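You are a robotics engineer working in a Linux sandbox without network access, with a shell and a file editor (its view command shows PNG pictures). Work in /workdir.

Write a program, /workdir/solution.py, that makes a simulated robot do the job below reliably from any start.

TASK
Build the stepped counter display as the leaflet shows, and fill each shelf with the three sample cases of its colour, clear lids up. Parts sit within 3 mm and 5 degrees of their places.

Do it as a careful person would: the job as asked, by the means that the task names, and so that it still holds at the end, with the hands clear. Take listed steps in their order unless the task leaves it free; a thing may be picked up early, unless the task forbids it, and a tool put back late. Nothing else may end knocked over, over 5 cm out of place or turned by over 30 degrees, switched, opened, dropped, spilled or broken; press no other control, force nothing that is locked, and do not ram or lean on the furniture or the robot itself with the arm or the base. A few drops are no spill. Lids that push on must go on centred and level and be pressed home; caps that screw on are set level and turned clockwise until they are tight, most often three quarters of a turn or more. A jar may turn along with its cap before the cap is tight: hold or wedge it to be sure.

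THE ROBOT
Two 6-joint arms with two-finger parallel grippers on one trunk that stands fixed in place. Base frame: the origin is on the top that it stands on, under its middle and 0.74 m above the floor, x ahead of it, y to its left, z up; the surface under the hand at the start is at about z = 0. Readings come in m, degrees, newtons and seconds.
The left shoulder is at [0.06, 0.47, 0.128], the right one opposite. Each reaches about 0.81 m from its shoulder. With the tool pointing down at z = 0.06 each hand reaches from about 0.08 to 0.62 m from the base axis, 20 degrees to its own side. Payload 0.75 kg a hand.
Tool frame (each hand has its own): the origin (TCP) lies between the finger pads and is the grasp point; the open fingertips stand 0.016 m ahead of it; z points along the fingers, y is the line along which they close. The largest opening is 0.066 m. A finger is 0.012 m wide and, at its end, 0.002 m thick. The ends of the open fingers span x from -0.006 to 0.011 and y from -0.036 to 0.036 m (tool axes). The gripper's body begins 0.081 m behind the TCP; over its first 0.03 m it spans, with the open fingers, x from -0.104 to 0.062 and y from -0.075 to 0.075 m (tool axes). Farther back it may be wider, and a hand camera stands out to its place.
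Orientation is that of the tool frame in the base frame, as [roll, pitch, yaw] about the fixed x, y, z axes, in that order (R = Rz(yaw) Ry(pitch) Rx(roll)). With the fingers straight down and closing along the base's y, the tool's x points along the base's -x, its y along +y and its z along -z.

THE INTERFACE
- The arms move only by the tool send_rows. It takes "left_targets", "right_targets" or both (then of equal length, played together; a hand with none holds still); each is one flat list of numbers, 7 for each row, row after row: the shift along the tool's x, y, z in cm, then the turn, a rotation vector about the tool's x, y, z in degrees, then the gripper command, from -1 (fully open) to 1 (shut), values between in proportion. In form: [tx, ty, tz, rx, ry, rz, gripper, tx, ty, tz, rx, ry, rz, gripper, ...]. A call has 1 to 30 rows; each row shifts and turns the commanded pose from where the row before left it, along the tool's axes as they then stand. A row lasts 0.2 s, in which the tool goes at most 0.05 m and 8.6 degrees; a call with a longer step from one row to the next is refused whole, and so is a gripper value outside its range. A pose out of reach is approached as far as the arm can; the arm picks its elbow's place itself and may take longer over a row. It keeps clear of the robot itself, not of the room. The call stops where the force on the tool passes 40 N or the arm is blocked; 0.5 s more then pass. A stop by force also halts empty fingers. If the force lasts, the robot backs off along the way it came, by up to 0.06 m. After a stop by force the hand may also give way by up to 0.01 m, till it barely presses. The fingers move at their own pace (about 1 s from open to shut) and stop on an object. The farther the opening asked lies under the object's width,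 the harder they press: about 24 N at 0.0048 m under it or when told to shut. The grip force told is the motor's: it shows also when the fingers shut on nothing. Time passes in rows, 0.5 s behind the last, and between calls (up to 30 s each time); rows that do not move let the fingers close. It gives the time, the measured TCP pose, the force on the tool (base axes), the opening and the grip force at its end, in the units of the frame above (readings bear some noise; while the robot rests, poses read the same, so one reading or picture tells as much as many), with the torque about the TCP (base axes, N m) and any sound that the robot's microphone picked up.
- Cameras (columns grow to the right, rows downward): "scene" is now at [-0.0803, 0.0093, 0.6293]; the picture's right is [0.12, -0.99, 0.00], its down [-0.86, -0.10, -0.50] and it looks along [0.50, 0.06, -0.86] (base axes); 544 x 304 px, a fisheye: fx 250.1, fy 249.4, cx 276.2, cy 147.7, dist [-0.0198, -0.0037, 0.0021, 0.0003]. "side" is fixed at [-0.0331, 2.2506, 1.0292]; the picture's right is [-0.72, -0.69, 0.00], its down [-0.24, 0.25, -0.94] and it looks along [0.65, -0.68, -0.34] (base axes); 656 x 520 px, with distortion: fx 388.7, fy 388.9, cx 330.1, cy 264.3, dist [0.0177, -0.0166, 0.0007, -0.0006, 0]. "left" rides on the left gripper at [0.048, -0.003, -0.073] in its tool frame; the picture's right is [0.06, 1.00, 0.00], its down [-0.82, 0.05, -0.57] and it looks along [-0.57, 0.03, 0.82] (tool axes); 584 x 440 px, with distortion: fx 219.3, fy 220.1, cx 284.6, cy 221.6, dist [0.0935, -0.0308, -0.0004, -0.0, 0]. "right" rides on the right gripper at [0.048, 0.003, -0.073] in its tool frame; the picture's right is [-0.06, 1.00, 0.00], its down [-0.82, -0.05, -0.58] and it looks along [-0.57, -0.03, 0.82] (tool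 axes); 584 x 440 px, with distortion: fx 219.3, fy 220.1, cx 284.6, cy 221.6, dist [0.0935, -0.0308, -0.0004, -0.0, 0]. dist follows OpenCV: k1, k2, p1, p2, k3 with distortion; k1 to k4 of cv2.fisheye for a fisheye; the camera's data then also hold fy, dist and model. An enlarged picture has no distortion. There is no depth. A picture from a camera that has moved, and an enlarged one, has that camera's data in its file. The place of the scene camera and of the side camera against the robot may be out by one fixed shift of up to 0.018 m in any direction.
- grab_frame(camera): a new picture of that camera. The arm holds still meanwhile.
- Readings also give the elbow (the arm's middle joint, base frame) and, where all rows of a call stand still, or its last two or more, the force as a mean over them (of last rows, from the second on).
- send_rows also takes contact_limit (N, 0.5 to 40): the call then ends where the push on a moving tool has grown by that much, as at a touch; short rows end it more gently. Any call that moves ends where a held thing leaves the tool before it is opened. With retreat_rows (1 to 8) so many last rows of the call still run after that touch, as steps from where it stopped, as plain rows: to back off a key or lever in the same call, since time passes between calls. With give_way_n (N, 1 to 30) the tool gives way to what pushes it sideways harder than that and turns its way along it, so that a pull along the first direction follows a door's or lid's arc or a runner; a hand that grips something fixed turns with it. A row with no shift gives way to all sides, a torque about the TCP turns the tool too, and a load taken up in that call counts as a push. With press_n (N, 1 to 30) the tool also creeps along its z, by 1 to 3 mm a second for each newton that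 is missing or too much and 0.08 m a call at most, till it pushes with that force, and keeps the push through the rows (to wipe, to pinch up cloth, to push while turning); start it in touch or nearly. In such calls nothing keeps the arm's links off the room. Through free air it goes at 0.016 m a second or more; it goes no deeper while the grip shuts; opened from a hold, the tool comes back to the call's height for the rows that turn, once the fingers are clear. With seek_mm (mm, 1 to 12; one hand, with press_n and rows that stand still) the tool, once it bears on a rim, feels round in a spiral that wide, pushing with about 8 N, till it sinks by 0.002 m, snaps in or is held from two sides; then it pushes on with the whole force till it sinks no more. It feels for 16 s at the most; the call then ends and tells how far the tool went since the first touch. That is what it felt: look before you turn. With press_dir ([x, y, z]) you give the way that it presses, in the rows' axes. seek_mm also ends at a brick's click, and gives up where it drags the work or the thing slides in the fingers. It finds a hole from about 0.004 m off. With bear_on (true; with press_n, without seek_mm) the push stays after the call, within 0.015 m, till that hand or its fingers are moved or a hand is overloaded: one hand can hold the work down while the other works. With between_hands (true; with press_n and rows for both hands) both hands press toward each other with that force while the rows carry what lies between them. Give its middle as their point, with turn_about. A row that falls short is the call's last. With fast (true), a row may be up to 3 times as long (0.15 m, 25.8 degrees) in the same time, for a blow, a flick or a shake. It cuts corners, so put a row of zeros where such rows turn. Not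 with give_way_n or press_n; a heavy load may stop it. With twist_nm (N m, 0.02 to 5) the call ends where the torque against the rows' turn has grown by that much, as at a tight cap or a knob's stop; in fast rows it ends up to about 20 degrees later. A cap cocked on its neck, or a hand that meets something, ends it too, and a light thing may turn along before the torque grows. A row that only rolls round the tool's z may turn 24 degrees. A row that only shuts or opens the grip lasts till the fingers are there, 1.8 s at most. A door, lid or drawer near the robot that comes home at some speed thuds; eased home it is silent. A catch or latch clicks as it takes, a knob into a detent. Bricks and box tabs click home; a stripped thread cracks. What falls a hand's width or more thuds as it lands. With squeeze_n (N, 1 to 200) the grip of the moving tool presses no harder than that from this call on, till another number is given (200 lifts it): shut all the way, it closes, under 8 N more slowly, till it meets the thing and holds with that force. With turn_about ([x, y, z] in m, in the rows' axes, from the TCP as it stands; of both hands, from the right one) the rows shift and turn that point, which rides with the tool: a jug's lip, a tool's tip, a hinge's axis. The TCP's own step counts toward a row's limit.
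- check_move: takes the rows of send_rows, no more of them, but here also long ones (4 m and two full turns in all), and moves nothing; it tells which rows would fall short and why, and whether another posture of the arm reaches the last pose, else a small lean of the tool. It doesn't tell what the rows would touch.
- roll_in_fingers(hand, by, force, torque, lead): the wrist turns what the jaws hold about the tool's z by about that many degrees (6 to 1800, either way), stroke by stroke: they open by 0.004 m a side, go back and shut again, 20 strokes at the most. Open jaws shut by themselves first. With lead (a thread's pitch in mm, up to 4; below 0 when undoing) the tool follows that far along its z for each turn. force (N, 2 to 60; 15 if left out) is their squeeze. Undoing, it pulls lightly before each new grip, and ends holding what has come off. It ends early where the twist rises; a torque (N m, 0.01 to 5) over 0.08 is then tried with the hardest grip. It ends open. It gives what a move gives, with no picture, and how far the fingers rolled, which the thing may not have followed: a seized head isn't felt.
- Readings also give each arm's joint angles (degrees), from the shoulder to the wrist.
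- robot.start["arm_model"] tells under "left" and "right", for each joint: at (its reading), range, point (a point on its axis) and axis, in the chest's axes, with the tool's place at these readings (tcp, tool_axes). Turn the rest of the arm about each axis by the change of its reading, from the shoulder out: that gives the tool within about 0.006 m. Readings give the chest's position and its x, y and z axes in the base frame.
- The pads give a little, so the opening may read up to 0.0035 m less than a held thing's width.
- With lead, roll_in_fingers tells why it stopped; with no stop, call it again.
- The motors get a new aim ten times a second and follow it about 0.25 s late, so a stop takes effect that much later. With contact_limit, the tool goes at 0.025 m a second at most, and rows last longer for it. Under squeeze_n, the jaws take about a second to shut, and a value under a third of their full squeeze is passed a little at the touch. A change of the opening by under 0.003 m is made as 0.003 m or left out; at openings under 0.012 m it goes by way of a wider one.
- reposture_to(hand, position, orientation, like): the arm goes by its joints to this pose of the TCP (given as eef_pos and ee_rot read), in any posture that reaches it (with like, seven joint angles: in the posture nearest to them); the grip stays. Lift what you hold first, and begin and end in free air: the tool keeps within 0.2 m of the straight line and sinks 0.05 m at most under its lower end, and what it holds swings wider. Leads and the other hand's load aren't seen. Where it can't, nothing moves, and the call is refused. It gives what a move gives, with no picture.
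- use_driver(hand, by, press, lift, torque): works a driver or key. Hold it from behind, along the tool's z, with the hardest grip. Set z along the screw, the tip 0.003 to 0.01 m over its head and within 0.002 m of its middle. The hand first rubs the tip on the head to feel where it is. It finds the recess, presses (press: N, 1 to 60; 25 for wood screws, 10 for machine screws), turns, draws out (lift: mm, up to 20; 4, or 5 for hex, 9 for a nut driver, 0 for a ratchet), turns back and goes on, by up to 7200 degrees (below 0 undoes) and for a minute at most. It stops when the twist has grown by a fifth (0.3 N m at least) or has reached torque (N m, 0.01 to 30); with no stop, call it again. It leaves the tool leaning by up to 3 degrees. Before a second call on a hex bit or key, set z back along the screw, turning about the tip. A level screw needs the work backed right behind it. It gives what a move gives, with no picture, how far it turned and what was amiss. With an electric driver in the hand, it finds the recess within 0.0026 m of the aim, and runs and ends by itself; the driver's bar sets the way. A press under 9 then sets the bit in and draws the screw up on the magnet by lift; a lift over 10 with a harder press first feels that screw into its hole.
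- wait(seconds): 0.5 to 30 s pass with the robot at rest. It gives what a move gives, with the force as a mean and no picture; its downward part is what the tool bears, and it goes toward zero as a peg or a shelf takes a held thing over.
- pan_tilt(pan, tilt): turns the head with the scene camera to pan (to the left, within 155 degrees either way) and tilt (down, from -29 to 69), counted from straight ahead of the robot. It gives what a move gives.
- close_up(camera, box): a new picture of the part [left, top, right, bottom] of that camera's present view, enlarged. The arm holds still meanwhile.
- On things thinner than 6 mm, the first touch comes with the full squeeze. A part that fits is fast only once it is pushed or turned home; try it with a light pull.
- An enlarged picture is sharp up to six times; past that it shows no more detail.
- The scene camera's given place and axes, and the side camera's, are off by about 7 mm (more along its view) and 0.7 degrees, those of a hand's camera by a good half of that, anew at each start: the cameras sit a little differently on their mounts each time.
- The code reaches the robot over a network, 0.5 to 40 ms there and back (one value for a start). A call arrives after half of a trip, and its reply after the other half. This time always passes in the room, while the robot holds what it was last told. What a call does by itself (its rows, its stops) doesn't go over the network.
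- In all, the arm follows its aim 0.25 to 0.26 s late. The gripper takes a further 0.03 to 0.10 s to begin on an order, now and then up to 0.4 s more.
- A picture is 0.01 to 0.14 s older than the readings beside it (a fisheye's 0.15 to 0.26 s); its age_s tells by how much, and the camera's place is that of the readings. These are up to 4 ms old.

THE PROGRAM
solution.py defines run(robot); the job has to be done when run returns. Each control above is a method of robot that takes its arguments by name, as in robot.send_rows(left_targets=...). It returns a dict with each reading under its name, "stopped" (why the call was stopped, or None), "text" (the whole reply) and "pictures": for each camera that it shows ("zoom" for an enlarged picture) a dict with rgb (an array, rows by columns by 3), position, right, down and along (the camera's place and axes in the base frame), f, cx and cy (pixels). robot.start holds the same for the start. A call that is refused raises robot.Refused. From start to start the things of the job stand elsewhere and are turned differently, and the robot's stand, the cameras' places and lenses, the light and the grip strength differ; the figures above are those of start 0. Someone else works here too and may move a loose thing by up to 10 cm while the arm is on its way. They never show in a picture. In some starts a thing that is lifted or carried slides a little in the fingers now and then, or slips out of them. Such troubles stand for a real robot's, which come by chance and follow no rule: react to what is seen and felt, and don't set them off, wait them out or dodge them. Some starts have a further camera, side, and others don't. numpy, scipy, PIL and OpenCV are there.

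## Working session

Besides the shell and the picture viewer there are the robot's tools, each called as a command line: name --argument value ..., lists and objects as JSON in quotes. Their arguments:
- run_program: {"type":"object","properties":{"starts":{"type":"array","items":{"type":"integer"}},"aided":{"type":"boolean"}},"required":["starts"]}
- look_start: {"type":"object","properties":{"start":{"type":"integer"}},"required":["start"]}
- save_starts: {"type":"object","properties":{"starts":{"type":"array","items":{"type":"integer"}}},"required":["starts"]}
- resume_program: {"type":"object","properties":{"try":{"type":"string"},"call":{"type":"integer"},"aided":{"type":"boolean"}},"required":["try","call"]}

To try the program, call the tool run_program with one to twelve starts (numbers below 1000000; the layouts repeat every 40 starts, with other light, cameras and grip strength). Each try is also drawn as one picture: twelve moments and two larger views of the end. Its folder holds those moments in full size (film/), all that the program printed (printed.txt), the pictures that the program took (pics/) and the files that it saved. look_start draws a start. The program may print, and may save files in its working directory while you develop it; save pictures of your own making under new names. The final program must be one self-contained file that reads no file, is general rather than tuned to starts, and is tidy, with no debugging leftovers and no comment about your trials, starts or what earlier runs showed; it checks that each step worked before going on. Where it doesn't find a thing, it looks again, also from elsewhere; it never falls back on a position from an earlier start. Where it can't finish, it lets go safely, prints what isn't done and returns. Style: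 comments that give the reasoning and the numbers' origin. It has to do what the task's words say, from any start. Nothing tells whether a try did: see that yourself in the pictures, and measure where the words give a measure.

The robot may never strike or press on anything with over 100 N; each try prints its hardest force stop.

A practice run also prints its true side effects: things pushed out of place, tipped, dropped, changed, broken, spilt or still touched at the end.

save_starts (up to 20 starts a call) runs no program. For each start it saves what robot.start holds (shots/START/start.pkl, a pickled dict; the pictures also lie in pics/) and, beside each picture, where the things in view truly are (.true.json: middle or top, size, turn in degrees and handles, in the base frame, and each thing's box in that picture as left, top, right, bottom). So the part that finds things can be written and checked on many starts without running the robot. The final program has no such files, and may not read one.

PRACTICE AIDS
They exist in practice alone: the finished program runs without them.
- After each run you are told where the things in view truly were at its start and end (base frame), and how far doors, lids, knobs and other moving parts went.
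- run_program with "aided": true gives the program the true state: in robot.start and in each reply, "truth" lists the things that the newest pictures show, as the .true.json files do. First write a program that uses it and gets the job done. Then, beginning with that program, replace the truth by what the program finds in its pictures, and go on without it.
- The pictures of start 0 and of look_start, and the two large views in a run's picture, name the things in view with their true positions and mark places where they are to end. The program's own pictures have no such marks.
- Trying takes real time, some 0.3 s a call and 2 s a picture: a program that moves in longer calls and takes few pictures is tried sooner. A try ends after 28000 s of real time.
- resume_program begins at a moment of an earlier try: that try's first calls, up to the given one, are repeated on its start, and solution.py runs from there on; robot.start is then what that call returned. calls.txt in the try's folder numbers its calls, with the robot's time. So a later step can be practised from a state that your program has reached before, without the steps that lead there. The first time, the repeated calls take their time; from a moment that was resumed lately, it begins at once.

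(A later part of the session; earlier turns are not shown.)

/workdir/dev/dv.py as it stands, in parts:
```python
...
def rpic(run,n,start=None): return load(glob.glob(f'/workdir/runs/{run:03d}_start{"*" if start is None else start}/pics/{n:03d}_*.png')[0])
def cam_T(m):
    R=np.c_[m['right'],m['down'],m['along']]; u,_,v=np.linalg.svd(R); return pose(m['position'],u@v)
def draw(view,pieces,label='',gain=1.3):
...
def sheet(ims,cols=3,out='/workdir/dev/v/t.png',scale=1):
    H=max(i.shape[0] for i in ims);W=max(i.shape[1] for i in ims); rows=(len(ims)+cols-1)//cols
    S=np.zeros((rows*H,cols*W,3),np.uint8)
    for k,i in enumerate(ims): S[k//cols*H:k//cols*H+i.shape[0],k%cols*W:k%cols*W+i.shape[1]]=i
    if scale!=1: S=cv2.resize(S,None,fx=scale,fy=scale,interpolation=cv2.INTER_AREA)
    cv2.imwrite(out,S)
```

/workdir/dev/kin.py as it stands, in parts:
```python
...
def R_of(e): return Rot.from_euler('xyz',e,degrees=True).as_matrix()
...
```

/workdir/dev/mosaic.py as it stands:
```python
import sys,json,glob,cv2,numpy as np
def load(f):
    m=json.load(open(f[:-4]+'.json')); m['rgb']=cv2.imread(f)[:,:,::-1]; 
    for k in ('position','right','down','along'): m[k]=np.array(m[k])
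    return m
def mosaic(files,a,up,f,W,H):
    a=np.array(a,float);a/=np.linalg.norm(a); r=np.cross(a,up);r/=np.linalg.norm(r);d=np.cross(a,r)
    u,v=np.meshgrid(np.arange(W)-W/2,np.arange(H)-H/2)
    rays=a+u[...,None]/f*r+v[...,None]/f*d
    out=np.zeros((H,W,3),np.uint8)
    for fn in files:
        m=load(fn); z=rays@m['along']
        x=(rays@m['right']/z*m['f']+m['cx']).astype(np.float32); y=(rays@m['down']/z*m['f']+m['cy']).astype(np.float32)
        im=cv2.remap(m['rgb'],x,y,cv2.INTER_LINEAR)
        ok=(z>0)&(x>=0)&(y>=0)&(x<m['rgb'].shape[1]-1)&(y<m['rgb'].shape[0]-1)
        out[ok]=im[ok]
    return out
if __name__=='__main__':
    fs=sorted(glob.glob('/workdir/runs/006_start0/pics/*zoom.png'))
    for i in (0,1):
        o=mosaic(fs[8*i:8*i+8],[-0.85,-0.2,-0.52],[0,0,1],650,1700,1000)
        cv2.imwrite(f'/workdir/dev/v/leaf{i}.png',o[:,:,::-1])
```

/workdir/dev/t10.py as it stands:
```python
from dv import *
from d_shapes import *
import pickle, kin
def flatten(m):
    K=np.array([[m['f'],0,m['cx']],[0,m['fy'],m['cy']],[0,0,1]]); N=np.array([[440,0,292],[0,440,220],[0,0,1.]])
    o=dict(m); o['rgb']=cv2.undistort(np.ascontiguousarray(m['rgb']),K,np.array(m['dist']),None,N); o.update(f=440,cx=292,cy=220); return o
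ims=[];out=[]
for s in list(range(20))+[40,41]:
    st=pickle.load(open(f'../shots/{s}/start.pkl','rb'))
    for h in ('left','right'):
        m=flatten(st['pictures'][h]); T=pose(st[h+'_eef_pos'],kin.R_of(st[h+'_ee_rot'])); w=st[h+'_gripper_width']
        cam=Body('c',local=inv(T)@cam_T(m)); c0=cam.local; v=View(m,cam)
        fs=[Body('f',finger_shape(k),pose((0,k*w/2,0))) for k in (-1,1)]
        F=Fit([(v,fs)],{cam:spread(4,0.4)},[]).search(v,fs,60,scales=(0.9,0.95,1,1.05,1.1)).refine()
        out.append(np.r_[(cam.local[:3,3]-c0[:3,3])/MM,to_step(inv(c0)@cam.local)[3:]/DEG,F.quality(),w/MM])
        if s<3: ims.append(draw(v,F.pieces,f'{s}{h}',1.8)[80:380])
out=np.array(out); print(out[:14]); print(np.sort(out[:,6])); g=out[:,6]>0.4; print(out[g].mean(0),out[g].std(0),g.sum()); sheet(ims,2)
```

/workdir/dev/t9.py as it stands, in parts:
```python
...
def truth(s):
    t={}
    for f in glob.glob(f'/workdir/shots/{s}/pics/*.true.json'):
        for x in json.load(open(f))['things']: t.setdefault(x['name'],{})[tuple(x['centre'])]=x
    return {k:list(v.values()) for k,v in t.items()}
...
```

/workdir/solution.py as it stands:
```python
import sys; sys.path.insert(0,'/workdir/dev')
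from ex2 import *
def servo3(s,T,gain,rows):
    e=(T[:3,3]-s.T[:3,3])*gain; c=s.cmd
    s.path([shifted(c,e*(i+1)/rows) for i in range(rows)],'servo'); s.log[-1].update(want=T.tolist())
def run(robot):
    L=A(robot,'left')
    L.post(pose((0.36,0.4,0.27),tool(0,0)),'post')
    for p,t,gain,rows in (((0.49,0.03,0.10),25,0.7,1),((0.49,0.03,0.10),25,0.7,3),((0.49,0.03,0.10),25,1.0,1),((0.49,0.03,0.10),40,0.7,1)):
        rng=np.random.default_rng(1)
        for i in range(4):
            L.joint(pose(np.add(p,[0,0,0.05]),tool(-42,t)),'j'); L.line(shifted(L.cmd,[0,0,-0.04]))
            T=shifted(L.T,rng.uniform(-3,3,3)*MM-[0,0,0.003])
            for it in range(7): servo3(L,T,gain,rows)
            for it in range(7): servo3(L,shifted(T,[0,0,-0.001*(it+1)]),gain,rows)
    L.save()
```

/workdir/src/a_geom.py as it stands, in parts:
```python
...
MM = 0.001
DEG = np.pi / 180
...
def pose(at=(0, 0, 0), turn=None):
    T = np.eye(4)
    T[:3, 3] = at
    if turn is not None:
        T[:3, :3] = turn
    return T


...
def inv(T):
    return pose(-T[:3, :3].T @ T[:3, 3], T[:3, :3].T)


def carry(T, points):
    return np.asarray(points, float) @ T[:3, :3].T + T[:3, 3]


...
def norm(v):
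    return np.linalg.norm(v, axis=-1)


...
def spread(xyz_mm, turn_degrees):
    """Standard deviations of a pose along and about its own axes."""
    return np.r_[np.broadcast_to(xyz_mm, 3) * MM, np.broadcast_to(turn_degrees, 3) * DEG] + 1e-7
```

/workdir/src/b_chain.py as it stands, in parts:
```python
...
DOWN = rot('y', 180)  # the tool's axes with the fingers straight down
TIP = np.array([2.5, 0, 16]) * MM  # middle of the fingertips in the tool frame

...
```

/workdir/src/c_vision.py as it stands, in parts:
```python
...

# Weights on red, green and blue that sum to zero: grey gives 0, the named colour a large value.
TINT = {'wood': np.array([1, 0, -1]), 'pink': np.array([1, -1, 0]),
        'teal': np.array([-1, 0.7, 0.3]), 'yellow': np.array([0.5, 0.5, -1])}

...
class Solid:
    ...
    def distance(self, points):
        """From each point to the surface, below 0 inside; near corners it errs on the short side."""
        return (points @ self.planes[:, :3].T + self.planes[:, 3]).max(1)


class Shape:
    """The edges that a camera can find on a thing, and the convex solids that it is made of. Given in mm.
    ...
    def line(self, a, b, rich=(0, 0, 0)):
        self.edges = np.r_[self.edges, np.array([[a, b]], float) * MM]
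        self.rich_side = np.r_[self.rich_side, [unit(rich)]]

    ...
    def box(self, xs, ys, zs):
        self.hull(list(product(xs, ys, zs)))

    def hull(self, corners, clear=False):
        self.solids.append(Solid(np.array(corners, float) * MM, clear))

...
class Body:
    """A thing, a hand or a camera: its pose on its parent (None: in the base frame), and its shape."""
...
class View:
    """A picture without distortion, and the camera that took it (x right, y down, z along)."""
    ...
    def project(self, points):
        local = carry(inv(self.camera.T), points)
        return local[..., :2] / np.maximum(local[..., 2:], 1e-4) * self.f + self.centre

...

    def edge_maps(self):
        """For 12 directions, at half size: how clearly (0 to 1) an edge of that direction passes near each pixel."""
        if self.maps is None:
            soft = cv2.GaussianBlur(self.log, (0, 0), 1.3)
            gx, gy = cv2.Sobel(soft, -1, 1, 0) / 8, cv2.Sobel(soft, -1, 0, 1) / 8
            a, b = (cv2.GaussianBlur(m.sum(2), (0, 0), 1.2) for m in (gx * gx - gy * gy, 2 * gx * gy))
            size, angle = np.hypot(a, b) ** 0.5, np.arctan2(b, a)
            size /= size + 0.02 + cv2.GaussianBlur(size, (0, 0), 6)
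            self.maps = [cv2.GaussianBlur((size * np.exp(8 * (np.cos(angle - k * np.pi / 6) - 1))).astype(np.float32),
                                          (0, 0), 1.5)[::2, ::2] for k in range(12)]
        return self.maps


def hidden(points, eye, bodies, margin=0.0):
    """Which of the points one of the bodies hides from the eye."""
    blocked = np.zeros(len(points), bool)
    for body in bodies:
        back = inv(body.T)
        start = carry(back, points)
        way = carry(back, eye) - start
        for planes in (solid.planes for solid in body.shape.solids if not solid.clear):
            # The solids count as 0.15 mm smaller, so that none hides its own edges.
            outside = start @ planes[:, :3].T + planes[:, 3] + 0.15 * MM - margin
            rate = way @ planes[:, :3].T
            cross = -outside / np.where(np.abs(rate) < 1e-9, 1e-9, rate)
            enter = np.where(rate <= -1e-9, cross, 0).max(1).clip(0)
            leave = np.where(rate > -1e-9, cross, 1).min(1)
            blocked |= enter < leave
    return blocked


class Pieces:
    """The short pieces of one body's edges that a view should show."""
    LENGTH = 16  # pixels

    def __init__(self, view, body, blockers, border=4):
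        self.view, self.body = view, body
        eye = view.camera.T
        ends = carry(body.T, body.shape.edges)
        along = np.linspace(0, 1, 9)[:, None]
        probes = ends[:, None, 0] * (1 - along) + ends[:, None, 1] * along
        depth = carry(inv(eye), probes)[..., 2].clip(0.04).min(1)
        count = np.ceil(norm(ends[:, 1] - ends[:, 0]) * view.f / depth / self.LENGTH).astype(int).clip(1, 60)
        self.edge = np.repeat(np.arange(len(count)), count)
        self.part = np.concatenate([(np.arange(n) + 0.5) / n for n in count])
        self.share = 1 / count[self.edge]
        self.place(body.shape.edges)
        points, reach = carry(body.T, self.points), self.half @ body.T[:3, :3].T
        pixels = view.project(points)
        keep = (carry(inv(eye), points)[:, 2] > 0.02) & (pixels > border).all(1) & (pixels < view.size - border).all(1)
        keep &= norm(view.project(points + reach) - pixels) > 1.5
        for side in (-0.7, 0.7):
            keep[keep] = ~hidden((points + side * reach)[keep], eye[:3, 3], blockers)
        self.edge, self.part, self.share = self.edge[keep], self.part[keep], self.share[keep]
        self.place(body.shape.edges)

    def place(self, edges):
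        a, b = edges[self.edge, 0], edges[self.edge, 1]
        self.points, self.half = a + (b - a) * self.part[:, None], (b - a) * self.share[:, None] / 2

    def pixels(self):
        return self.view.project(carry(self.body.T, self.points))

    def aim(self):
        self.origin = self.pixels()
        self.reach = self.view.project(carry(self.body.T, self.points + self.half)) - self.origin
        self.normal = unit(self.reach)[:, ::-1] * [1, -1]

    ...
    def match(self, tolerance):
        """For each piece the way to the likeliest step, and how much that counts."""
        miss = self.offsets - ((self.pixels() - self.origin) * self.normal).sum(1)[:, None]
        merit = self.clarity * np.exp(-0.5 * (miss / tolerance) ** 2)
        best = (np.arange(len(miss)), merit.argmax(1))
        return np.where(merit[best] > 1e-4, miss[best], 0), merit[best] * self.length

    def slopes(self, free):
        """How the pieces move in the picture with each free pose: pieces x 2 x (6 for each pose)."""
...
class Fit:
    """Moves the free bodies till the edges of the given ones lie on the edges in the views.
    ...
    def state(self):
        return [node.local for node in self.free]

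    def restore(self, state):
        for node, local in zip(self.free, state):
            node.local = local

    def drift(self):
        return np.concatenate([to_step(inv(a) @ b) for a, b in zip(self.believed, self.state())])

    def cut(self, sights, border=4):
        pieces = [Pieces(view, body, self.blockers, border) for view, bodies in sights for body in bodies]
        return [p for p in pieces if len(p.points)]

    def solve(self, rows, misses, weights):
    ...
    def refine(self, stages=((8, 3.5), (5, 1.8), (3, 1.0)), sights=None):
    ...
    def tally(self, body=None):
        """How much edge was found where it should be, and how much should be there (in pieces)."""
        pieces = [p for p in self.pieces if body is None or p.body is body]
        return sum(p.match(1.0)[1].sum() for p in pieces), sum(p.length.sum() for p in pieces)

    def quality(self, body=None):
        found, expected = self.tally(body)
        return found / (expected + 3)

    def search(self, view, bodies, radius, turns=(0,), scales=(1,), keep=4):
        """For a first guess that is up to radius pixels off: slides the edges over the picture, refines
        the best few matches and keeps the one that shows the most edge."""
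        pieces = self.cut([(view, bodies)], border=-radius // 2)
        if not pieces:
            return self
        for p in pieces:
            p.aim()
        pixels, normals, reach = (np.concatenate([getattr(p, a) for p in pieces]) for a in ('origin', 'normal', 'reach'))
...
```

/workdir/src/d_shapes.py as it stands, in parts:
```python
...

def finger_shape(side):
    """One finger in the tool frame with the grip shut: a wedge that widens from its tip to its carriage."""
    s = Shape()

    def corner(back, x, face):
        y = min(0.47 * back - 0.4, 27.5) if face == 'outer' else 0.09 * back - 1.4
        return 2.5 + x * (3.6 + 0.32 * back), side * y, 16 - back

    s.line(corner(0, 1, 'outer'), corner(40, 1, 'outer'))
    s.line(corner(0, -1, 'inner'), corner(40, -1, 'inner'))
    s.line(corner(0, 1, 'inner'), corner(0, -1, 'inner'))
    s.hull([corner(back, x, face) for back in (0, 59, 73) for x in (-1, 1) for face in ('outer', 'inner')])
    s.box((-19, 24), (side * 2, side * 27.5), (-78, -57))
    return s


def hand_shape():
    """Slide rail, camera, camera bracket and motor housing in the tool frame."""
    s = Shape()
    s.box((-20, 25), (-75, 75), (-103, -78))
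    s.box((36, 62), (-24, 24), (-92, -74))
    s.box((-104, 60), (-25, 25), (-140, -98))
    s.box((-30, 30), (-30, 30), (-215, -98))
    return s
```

View /workdir/dev/v/t.png

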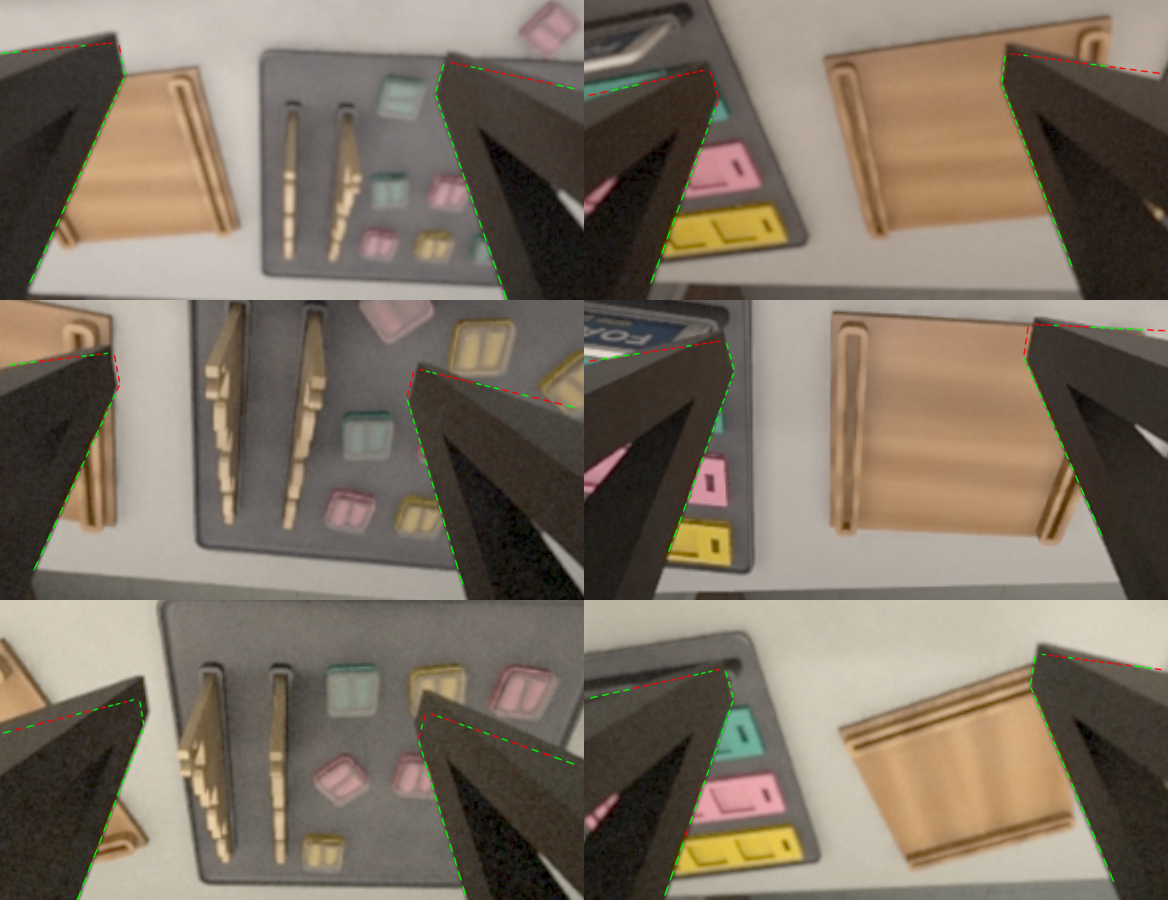

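```bash
cd /workdir/dev && cat > t11.py <<'EOF'
from dv import *
from d_shapes import *
import pickle, kin
from t10f import flatten
names='xa xb yi yo ox oy ix iy tz'.split()
def fshape(side,p):
    xa,xb,yi,yo,ox,oy,ix,iy,tz=p; s=Shape(); d=35
    s.line((xa+ox*3,side*(yo+oy*3),tz-3),(xa+ox*d,side*(yo+oy*d),tz-d)); s.line((xb,side*yi,tz),(xb-ix*d,side*(yi+iy*d),tz-d)); s.line((xa,side*yi,tz),(xb,side*yi,tz)); return s
p=np.array([7.0,-1.5,-1.4,-0.9,0.36,0.47,0.32,0.09,16.]); p0=p.copy(); sig=np.array([1,1,.5,.5,.1,.1,.1,.05,0.01])
data=[]
for s in list(range(20))+[40,41]:
    st=pickle.load(open(f'../shots/{s}/start.pkl','rb'))
    for h in ('left','right'):
        m=flatten(st['pictures'][h]); T=pose(st[h+'_eef_pos'],kin.R_of(st[h+'_ee_rot']))
        cam=Body('c',local=inv(T)@cam_T(m)); v=View(m,cam); fs=[Body('f',fshape(k,p),pose((0,k*0.033,0))) for k in (-1,1)]
        F=Fit([(v,fs)],{cam:spread(3.5,0.3)},[]); data.append((v,fs,F))
for it in range(7):
    N=np.diag(sig**-2.); g=-(p-p0)/sig**2; Q=[]
    for v,fs,F in data:
        for f,k in zip(fs,(-1,1)): f.shape=fshape(k,p)
        if it in(0,2,4): F.restore(F.believed); F.search(v,fs,60,scales=(0.9,0.95,1,1.05,1.1),keep=3)
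        w,tol=[(16,8),(16,8),(12,5),(8,3),(6,2),(4,1.3),(3,1)][it]; F.refine(((w,tol),)); Q.append(F.quality())
        A=np.zeros((15,15)); b=np.zeros(15); A[:6,:6]=np.diag(F.weight); b[:6]=-F.weight*F.drift()
        for pc,k in zip(F.pieces,(-1,1)):
            J=np.einsum('ni,nij->nj',pc.normal,pc.slopes(F.free)); px=pc.pixels(); cols=[]
            for j in range(9):
                pc.place(fshape(k,p+np.eye(9)[j]*1e-3).edges); cols.append(((pc.pixels()-px)*pc.normal).sum(1)/1e-3)
            pc.place(pc.body.shape.edges); J=np.c_[J,np.array(cols).T]; m,wt=pc.match(tol); A+=(J.T*wt)@J; b+=(J.T*wt)@m
        K=A[6:,:6]@np.linalg.inv(A[:6,:6]); N+=A[6:,6:]-K@A[:6,6:]; g+=b[6:]-K@b[:6]
    p=p+np.linalg.solve(N,g); print(p.round(3).tolist(),np.mean(Q).round(2))
print(np.sqrt(np.diag(np.linalg.inv(N))))
o=np.array([np.r_[(F.free[0].local[:3,3]-F.believed[0][:3,3])/MM,F.drift()[3:]/DEG] for v,fs,F in data]); print(o.mean(0),o.std(0),np.sort(Q)[:8])
sheet([draw(v,F.pieces,'',1.8)[80:380] for v,fs,F in data[:4]],2)
EOF
sed -n '1,7p' t10.py | head -6 > t10f.py; python3 t11.py
```

```text
[7.604, -0.729, -0.807, -0.999, 0.321, 0.526, 0.363, 0.102, 16.0] 0.44
[7.884, -0.748, -0.719, -1.326, 0.313, 0.356, 0.384, 0.112, 16.0] 0.5
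[8.279, -0.866, -0.205, -0.965, 0.291, 0.336, 0.358, 0.098, 16.0] 0.58
[8.595, -0.9, -0.223, -0.936, 0.272, 0.343, 0.352, 0.095, 16.0] 0.63
[8.929, -0.781, -0.386, -0.067, 0.256, 0.303, 0.316, 0.075, 16.0] 0.68
[9.182, -0.828, -0.382, -0.207, 0.227, 0.36, 0.319, 0.077, 16.0] 0.79
[9.251, -0.883, -0.357, -0.354, 0.206, 0.415, 0.322, 0.078, 16.0] 0.84
[0.45 0.46 0.17 0.42 0.01 0.02 0.01 0.01 0.01]
[-0.68  0.98  0.9  -0.09  0.03  0.04] [3.6  2.37 4.45 0.13 0.15 0.29] [0.51 0.61 0.75 0.75 0.79 0.8  0.81 0.81]
```

View /workdir/dev/v/t.png

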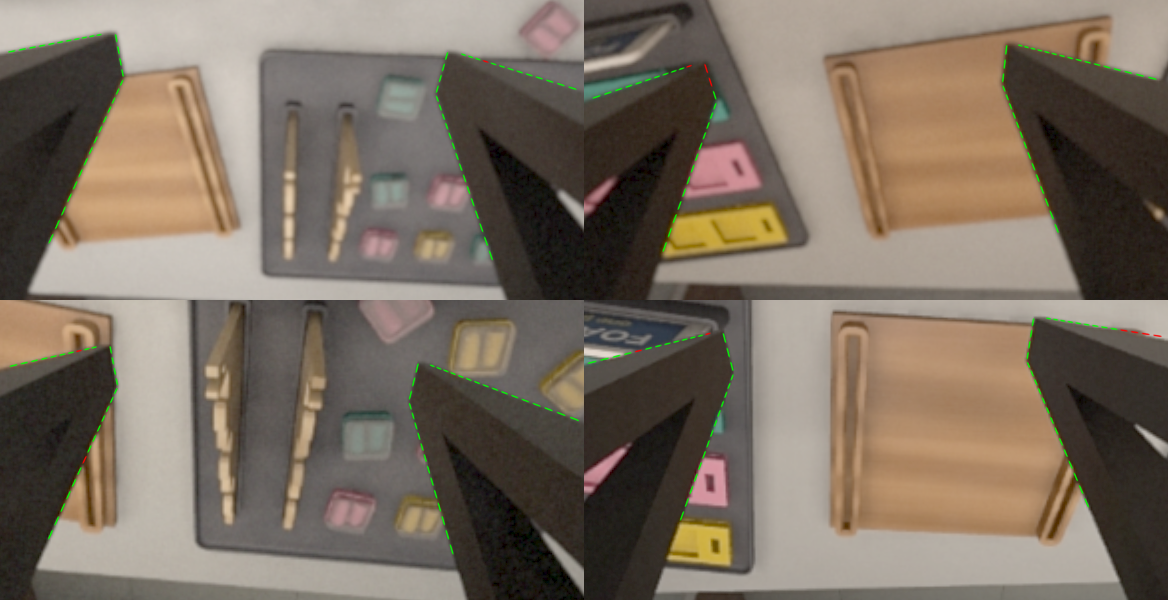

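```bash
cd /workdir/dev && python3 - <<'EOF'
s=open('t11.py').read()
s=s.replace("p=np.array([7.0,-1.5,-1.4,-0.9,0.36,0.47,0.32,0.09,16.])","p=np.array([8.6,-1.7,-0.5,0.1,0.3,0.45,0.32,0.08,16.])").replace("sig=np.array([1,1,.5,.5,.1,.1,.1,.05,0.01])","sig=np.array([3,3,1.5,1.5,.1,.1,.1,.05,0.01])")
s=s.replace("for it in range(7):","""L=json.load(open('../runs/015_start5/log_left.json')) if 0 else None
m=rpic(15,26,5); print(open('../runs/015_start5/calls.txt').read()[-900:])
for it in range(10):""").replace("(3,1)][it]","(3,1)][min(it,6)]").replace("[(16,8),(16,8),(12,5)","[(10,4),(10,4),(10,4)")
open('t11.py','w').write(s)
EOF
python3 t11.py | tail -22; ls ../runs/015_start5
```

```text
21 24.6 s wait
22 24.6 s close_up
23 25.8 s send_rows
24 27.3 s wait
25 27.3 s close_up
26 28.4 s send_rows
27 30.0 s wait
28 30.0 s close_up
29 30.0 s grab_frame

[8.586, -1.232, 0.212, 1.344, 0.309, 0.381, 0.336, 0.086, 16.0] 0.53
[8.87, -0.907, 0.11, -0.744, 0.304, 0.363, 0.327, 0.081, 16.0] 0.55
[8.965, -0.823, 0.452, -0.373, 0.271, 0.414, 0.338, 0.087, 16.0] 0.57
[9.302, -0.78, 0.43, -1.074, 0.237, 0.471, 0.342, 0.089, 16.0] 0.63
[9.459, -0.611, 0.289, 0.287, 0.224, 0.414, 0.336, 0.086, 16.0] 0.68
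[9.534, -0.552, 0.252, 0.881, 0.211, 0.411, 0.343, 0.089, 16.0] 0.79
[9.556, -0.557, 0.255, 0.933, 0.204, 0.421, 0.336, 0.085, 16.0] 0.83
[9.558, -0.57, 0.263, 0.923, 0.201, 0.428, 0.335, 0.085, 16.0] 0.84
[9.563, -0.568, 0.261, 0.905, 0.201, 0.431, 0.334, 0.084, 16.0] 0.84
[9.562, -0.568, 0.261, 0.906, 0.201, 0.43, 0.333, 0.084, 16.0] 0.84
[0.59 0.58 0.19 0.75 0.01 0.03 0.02 0.01 0.01]
[-0.06  1.07  0.43 -0.01  0.01  0.06] [3.68 2.38 3.86 0.11 0.15 0.28] [0.6  0.61 0.61 0.72 0.72 0.78 0.79 0.8 ]
calls.txt
film
film.png
log_right.json
pics
printed.txt
solution.py
```

```bash
cd /workdir && python3 - <<'EOF'
p='/workdir/src/d_shapes.py'; s=open(p).read()
old=s[s.index("def finger_shape"):s.index("def hand_shape")]
new='''def finger_shape(side):
    """One finger in the tool frame with the grip shut: a wedge that widens from its tip to its carriage.

    Its edges are the three that outline it in the hand's camera, fitted to that camera's pictures.
    """
    s = Shape()
    inner, outer = (9.55, side * 0.25, 16), (-0.55, side * 0.25, 16)
    s.line(inner, outer)
    s.line(outer, (-12.2, side * 3.2, -19))
    s.line((10.15, side * 2.2, 13), (16.6, side * 15.95, -19))
    s.hull([(x, side * y, 16 - back) for back in (0, 60, 73) for x in (-0.8 - 0.33 * back, 9.5 + 0.28 * back)
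            for y in (0.08 * back, min(1 + 0.44 * back, 27.5))])
    s.box((-19, 24), (side * 2, side * 27.5), (-78, -57))
    return s


'''.replace("inner, outer = (9.55","near, far = (9.55").replace("s.line(inner, outer)","s.line(near, far)").replace("s.line(outer,","s.line(far,")
s=s.replace(old,new); open(p,'w').write(s)
p='/workdir/src/b_chain.py'; s=open(p).read()
s=s.replace("[2.5, 0, 16]","[4.5, 0, 16]"); open(p,'w').write(s)

p='/workdir/src/c_vision.py'; s=open(p).read()
old=s[s.index("    def search(self"):]
new='''    def search(self, view, bodies, radius, starts=None, keep=4):
        """For a first guess that is up to radius pixels off: from each start, slides the edges over the
        picture; then refines the best few matches and keeps the one that shows the most edge."""
        r = int(radius) // 2
        maps = [np.pad(m, 2 * r + 2) for m in view.edge_maps()]
        guesses = []
        for start in starts or [self.state()]:
            self.restore(start)
            pieces = self.cut([(view, bodies)], border=-r)
            if not pieces:
                continue
            for p in pieces:
                p.aim()
            pixels, normals, reach = (np.concatenate([getattr(p, a) for p in pieces]) for a in ('origin', 'normal', 'reach'))
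            kinds = np.round(np.arctan2(normals[:, 1], normals[:, 0]) / DEG / 15).astype(int) % 12
            score = np.zeros((2 * r + 1, 2 * r + 1), np.float32)
            for (u, v), kind, length in zip(np.round(pixels / 2).astype(int) + r + 2, kinds, norm(reach).clip(0, 8)):
                score += (maps[kind][v:v + 2 * r + 1, u:u + 2 * r + 1] - 0.04) * length
            peaks = np.argwhere(score == cv2.dilate(score, np.ones((5, 5))))
            for v, u in peaks[np.argsort(-score[tuple(peaks.T)])[:keep]]:
                guesses.append((score[v, u], start, pieces, pixels + 2 * np.array([u - r, v - r])))
        results, tried = [(-np.inf, self.believed)], []
        for _, start, pieces, target in sorted(guesses, key=lambda guess: -guess[0])[:5 * keep]:
            self.restore(start)
            for _ in range(3):
                rows = np.concatenate([p.slopes(self.free) for p in pieces]).reshape(2 * len(target), -1)
                miss = target - np.concatenate([p.pixels() for p in pieces])
                self.solve([rows], [miss.ravel()], [np.full(miss.size, 2.0 / len(target))])
            outline = np.concatenate([view.project(carry(body.T, body.shape.corners)) for body in bodies])
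            if any(np.median(norm(outline - other)) < 4 for other in tried):
                continue
            tried.append(outline)
            self.refine(((12, 5.0), (8, 3.0), (4, 1.3)), [(view, bodies)])
            found, expected = self.tally()
            results.append((found - 0.2 * expected - 0.5 * (self.weight * self.drift() ** 2).sum(), self.state()))
            if len(tried) == keep:
                break
        self.restore(max(results, key=lambda result: result[0])[1])
        return self
'''
s=s.replace(old,new)
s=s.replace('''    def edge_maps(self):''','''    def on_level(self, pixel, z):
        """The point at height z that a pixel shows."""
        eye, ray = self.camera.T[:3, 3], self.rays(pixel)
        return eye + ray * (z - eye[2]) / np.minimum(ray[..., 2:], -1e-3)

    def shows(self, points):
        pixels = self.project(points)
        return ((pixels > 0) & (pixels < self.size)).all()

    def coloured(self, colour):
        """The pixels of that colour."""
        hue, saturation, value = cv2.split(cv2.cvtColor(cv2.GaussianBlur(self.rgb, (0, 0), 1.0), cv2.COLOR_RGB2HSV))
        low, high = HUES[colour]
        return ((hue - low) % 360 < high - low) & (saturation * value > 0.2 * value + 2) & (value > 20)

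    def covered(self, bodies, grow=0):
        """The pixels that the bodies cover."""
        mask = np.zeros(self.rgb.shape[:2], np.uint8)
        for body in bodies:
            for solid in body.shape.solids:
                corners = carry(body.T, solid.corners)
                if carry(inv(self.camera.T), corners)[:, 2].min() > 0.005:
                    cv2.fillConvexPoly(mask, cv2.convexHull(self.project(corners).round().astype(np.int32)), 1)
        return cv2.dilate(mask, np.ones((2 * grow + 1, 2 * grow + 1))) > 0

    def edge_maps(self):''')
s=s.replace('''# Weights on red''','''# Ranges of hue after white balance, in degrees. Wood (27 to 39) and yellow (41 to 50) lie close: shapes tell them apart.
HUES = {'wood': (18, 44), 'yellow': (38, 62), 'pink': (-48, 4), 'teal': (148, 196), 'blue': (198, 238)}
# Weights on red''')
s=s.replace("""'yellow': np.array([0.5, 0.5, -1])}""","""'yellow': np.array([0.5, 0.5, -1]), 'blue': np.array([-1, 0, 1])}""")
s=s.replace("""        self.edge = np.repeat(np.arange(len(count)), count)
        self.part = np.concatenate([(np.arange(n) + 0.5) / n for n in count])
        self.share = 1 / count[self.edge]
""","""        self.edge = np.repeat(np.arange(len(count)), count)
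        self.share = 1 / count[self.edge]
        self.part = (np.arange(len(self.edge)) - (np.cumsum(count) - count)[self.edge] + 0.5) * self.share
""")
old=s[s.index("def hidden("):s.index("class Pieces:")]
new='''def hidden(points, eye, bodies):
    """Which of the points one of the bodies hides from the eye."""
    blocked = np.zeros(len(points), bool)
    reach = norm(points - eye)
    rays = (points - eye) / reach[:, None]
    for body in bodies:
        T = body.T
        solids = [solid for solid in body.shape.solids if not solid.clear]
        middles = carry(T, [solid.middle for solid in solids]) - eye
        along = (rays @ middles.T).clip(0, reach[:, None])
        aside = (middles ** 2).sum(1) - 2 * along * (rays @ middles.T) + along ** 2
        for solid, near in zip(solids, (aside < np.array([solid.radius for solid in solids]) ** 2).T):
            near &= ~blocked
            if near.any():
                normals = solid.planes[:, :3] @ T[:3, :3].T
                # The solids count as 0.15 mm smaller, so that none hides its own edges.
                outside = (points[near] - T[:3, 3]) @ normals.T + solid.planes[:, 3] + 0.15 * MM
                rate = (eye - points[near]) @ normals.T
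                cross = -outside / np.where(np.abs(rate) < 1e-9, 1e-9, rate)
                enter = np.where(rate <= -1e-9, cross, 0).max(1).clip(0)
                blocked[near] = enter < np.where(rate > -1e-9, cross, 1).min(1)
    return blocked


def clearance(movers, obstacles, enough):
    """The least distance between two sets of bodies, below 0 where they overlap; at most enough."""
    def placed(bodies):
        solids = [(body.T, solid) for body in bodies for solid in body.shape.solids]
        return solids, np.array([carry(T, s.middle) for T, s in solids]), np.array([s.radius for _, s in solids])

    (ours, here, size), (theirs, there, bulk) = placed(movers), placed(obstacles)
    apart = norm(here[:, None] - there) - size[:, None] - bulk
    for i, j in np.argwhere(apart < enough):
        (A, a), (B, b) = ours[i], theirs[j]
        across = inv(B) @ A
        if (carry(across, a.corners) @ b.planes[:, :3].T + b.planes[:, 3]).min(0).max() < enough:
            enough = min(enough, b.distance(carry(across, a.dots)).min(), a.distance(carry(inv(across), b.dots)).min())
    return enough


'''
s=s.replace(old,new)
s=s.replace("""        for side in (-0.7, 0.7):
            keep[keep] = ~hidden((points + side * reach)[keep], eye[:3, 3], blockers)
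""","""        ends = np.concatenate([(points + side * reach)[keep] for side in (-0.7, 0.7)])
        keep[keep] = ~hidden(ends, eye[:3, 3], blockers).reshape(2, -1).any(0)
""")
open(p,'w').write(s)
EOF
cd dev; python3 -c "
from t9 import *
t=truth(0)
print(t['header sign'])
import pickle
for s in (0,1,2):
    p=pickle.load(open(f'../shots/{s}/start.pkl','rb')); m=p['pictures']['scene']; print({k:v for k,v in m.items() if k!='rgb'}, p['left_eef_pos'],p['left_ee_rot'],p['left_joint angles'])
"; cat ../runs/009_start0/solution.py
```

```text
[{'name': 'header sign', 'centre': [0.429, -0.294, 0.042], 'size': [0.2, 0.004, 0.075], 'yaw': 102.0, 'tilt': 0, 'foot_top_z': [0.004, 0.079], 'box': [-28, 180, 43, 201]}]
{'position': array([-0.08,  0.01,  0.63]), 'right': array([ 0.12, -0.99,  0.  ]), 'down': array([-0.86, -0.1 , -0.5 ]), 'along': array([ 0.5 ,  0.06, -0.86]), 'f': 250.1, 'cx': 276.2, 'cy': 147.7, 'fy': 249.4, 'dist': array([-0.02, -0.  ,  0.  ,  0.  ]), 'model': 'fisheye', 'age_s': 0.221} [0.2991, 0.1885, 0.2896] [179.4, -0.6, 179.9] [49.6, 3.9, 0.0, 73.3, 0.1, 103.7, 49.5]
{'position': array([-0.09,  0.  ,  0.62]), 'right': array([ 0.02, -1.  ,  0.  ]), 'down': array([-0.89, -0.02, -0.45]), 'along': array([ 0.45,  0.01, -0.89]), 'f': 250.1, 'cx': 276.2, 'cy': 147.7, 'fy': 249.4, 'dist': array([-0.02, -0.  ,  0.  ,  0.  ]), 'model': 'fisheye', 'age_s': 0.184} [0.3576, 0.2153, 0.2124] [179.4, -0.6, 179.8] [40.6, 6.8, 0.0, 84.5, 0.0, 89.6, 40.4]
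{'position': array([-0.07, -0.04,  0.65]), 'right': array([-0.41, -0.91,  0.  ]), 'down': array([-0.67,  0.3 , -0.68]), 'along': array([ 0.62, -0.28, -0.74]), 'f': 250.1, 'cx': 276.2, 'cy': 147.7, 'fy': 249.4, 'dist': array([-0.02, -0.  ,  0.  ,  0.  ]), 'model': 'fisheye', 'age_s': 0.205} [0.3712, 0.1901, 0.212] [179.5, -0.6, 179.8] [41.9, 12.1, 0.0, 77.3, 0.0, 91.4, 41.7]
import sys; sys.path.insert(0,'/workdir/dev')
from ex import *
import builtins, ex
ex.print=lambda *a,**k:None
def run(robot):
    b=Bot(robot)
    robot.pan_tilt(pan=0,tilt=46)
    for h,p in (('right',[0.33,-0.42,0.27]),('left',[0.33,0.5,0.27])):
        q=np.array(b.r[h+'_eef_pos']); q[2]=max(q[2],0.23)
        b.move(h,p,D)
    pic=robot.grab_frame(camera='scene')['pictures']['scene']
    for P in [(0.48,0.28,0.02),(0.5,-0.02,0.02),(0.52,-0.3,0.02)]: zoom(robot,pic,'scene',P,130)
    zoom(robot,pic,'scene',(0.3,0.03,0),280)
```

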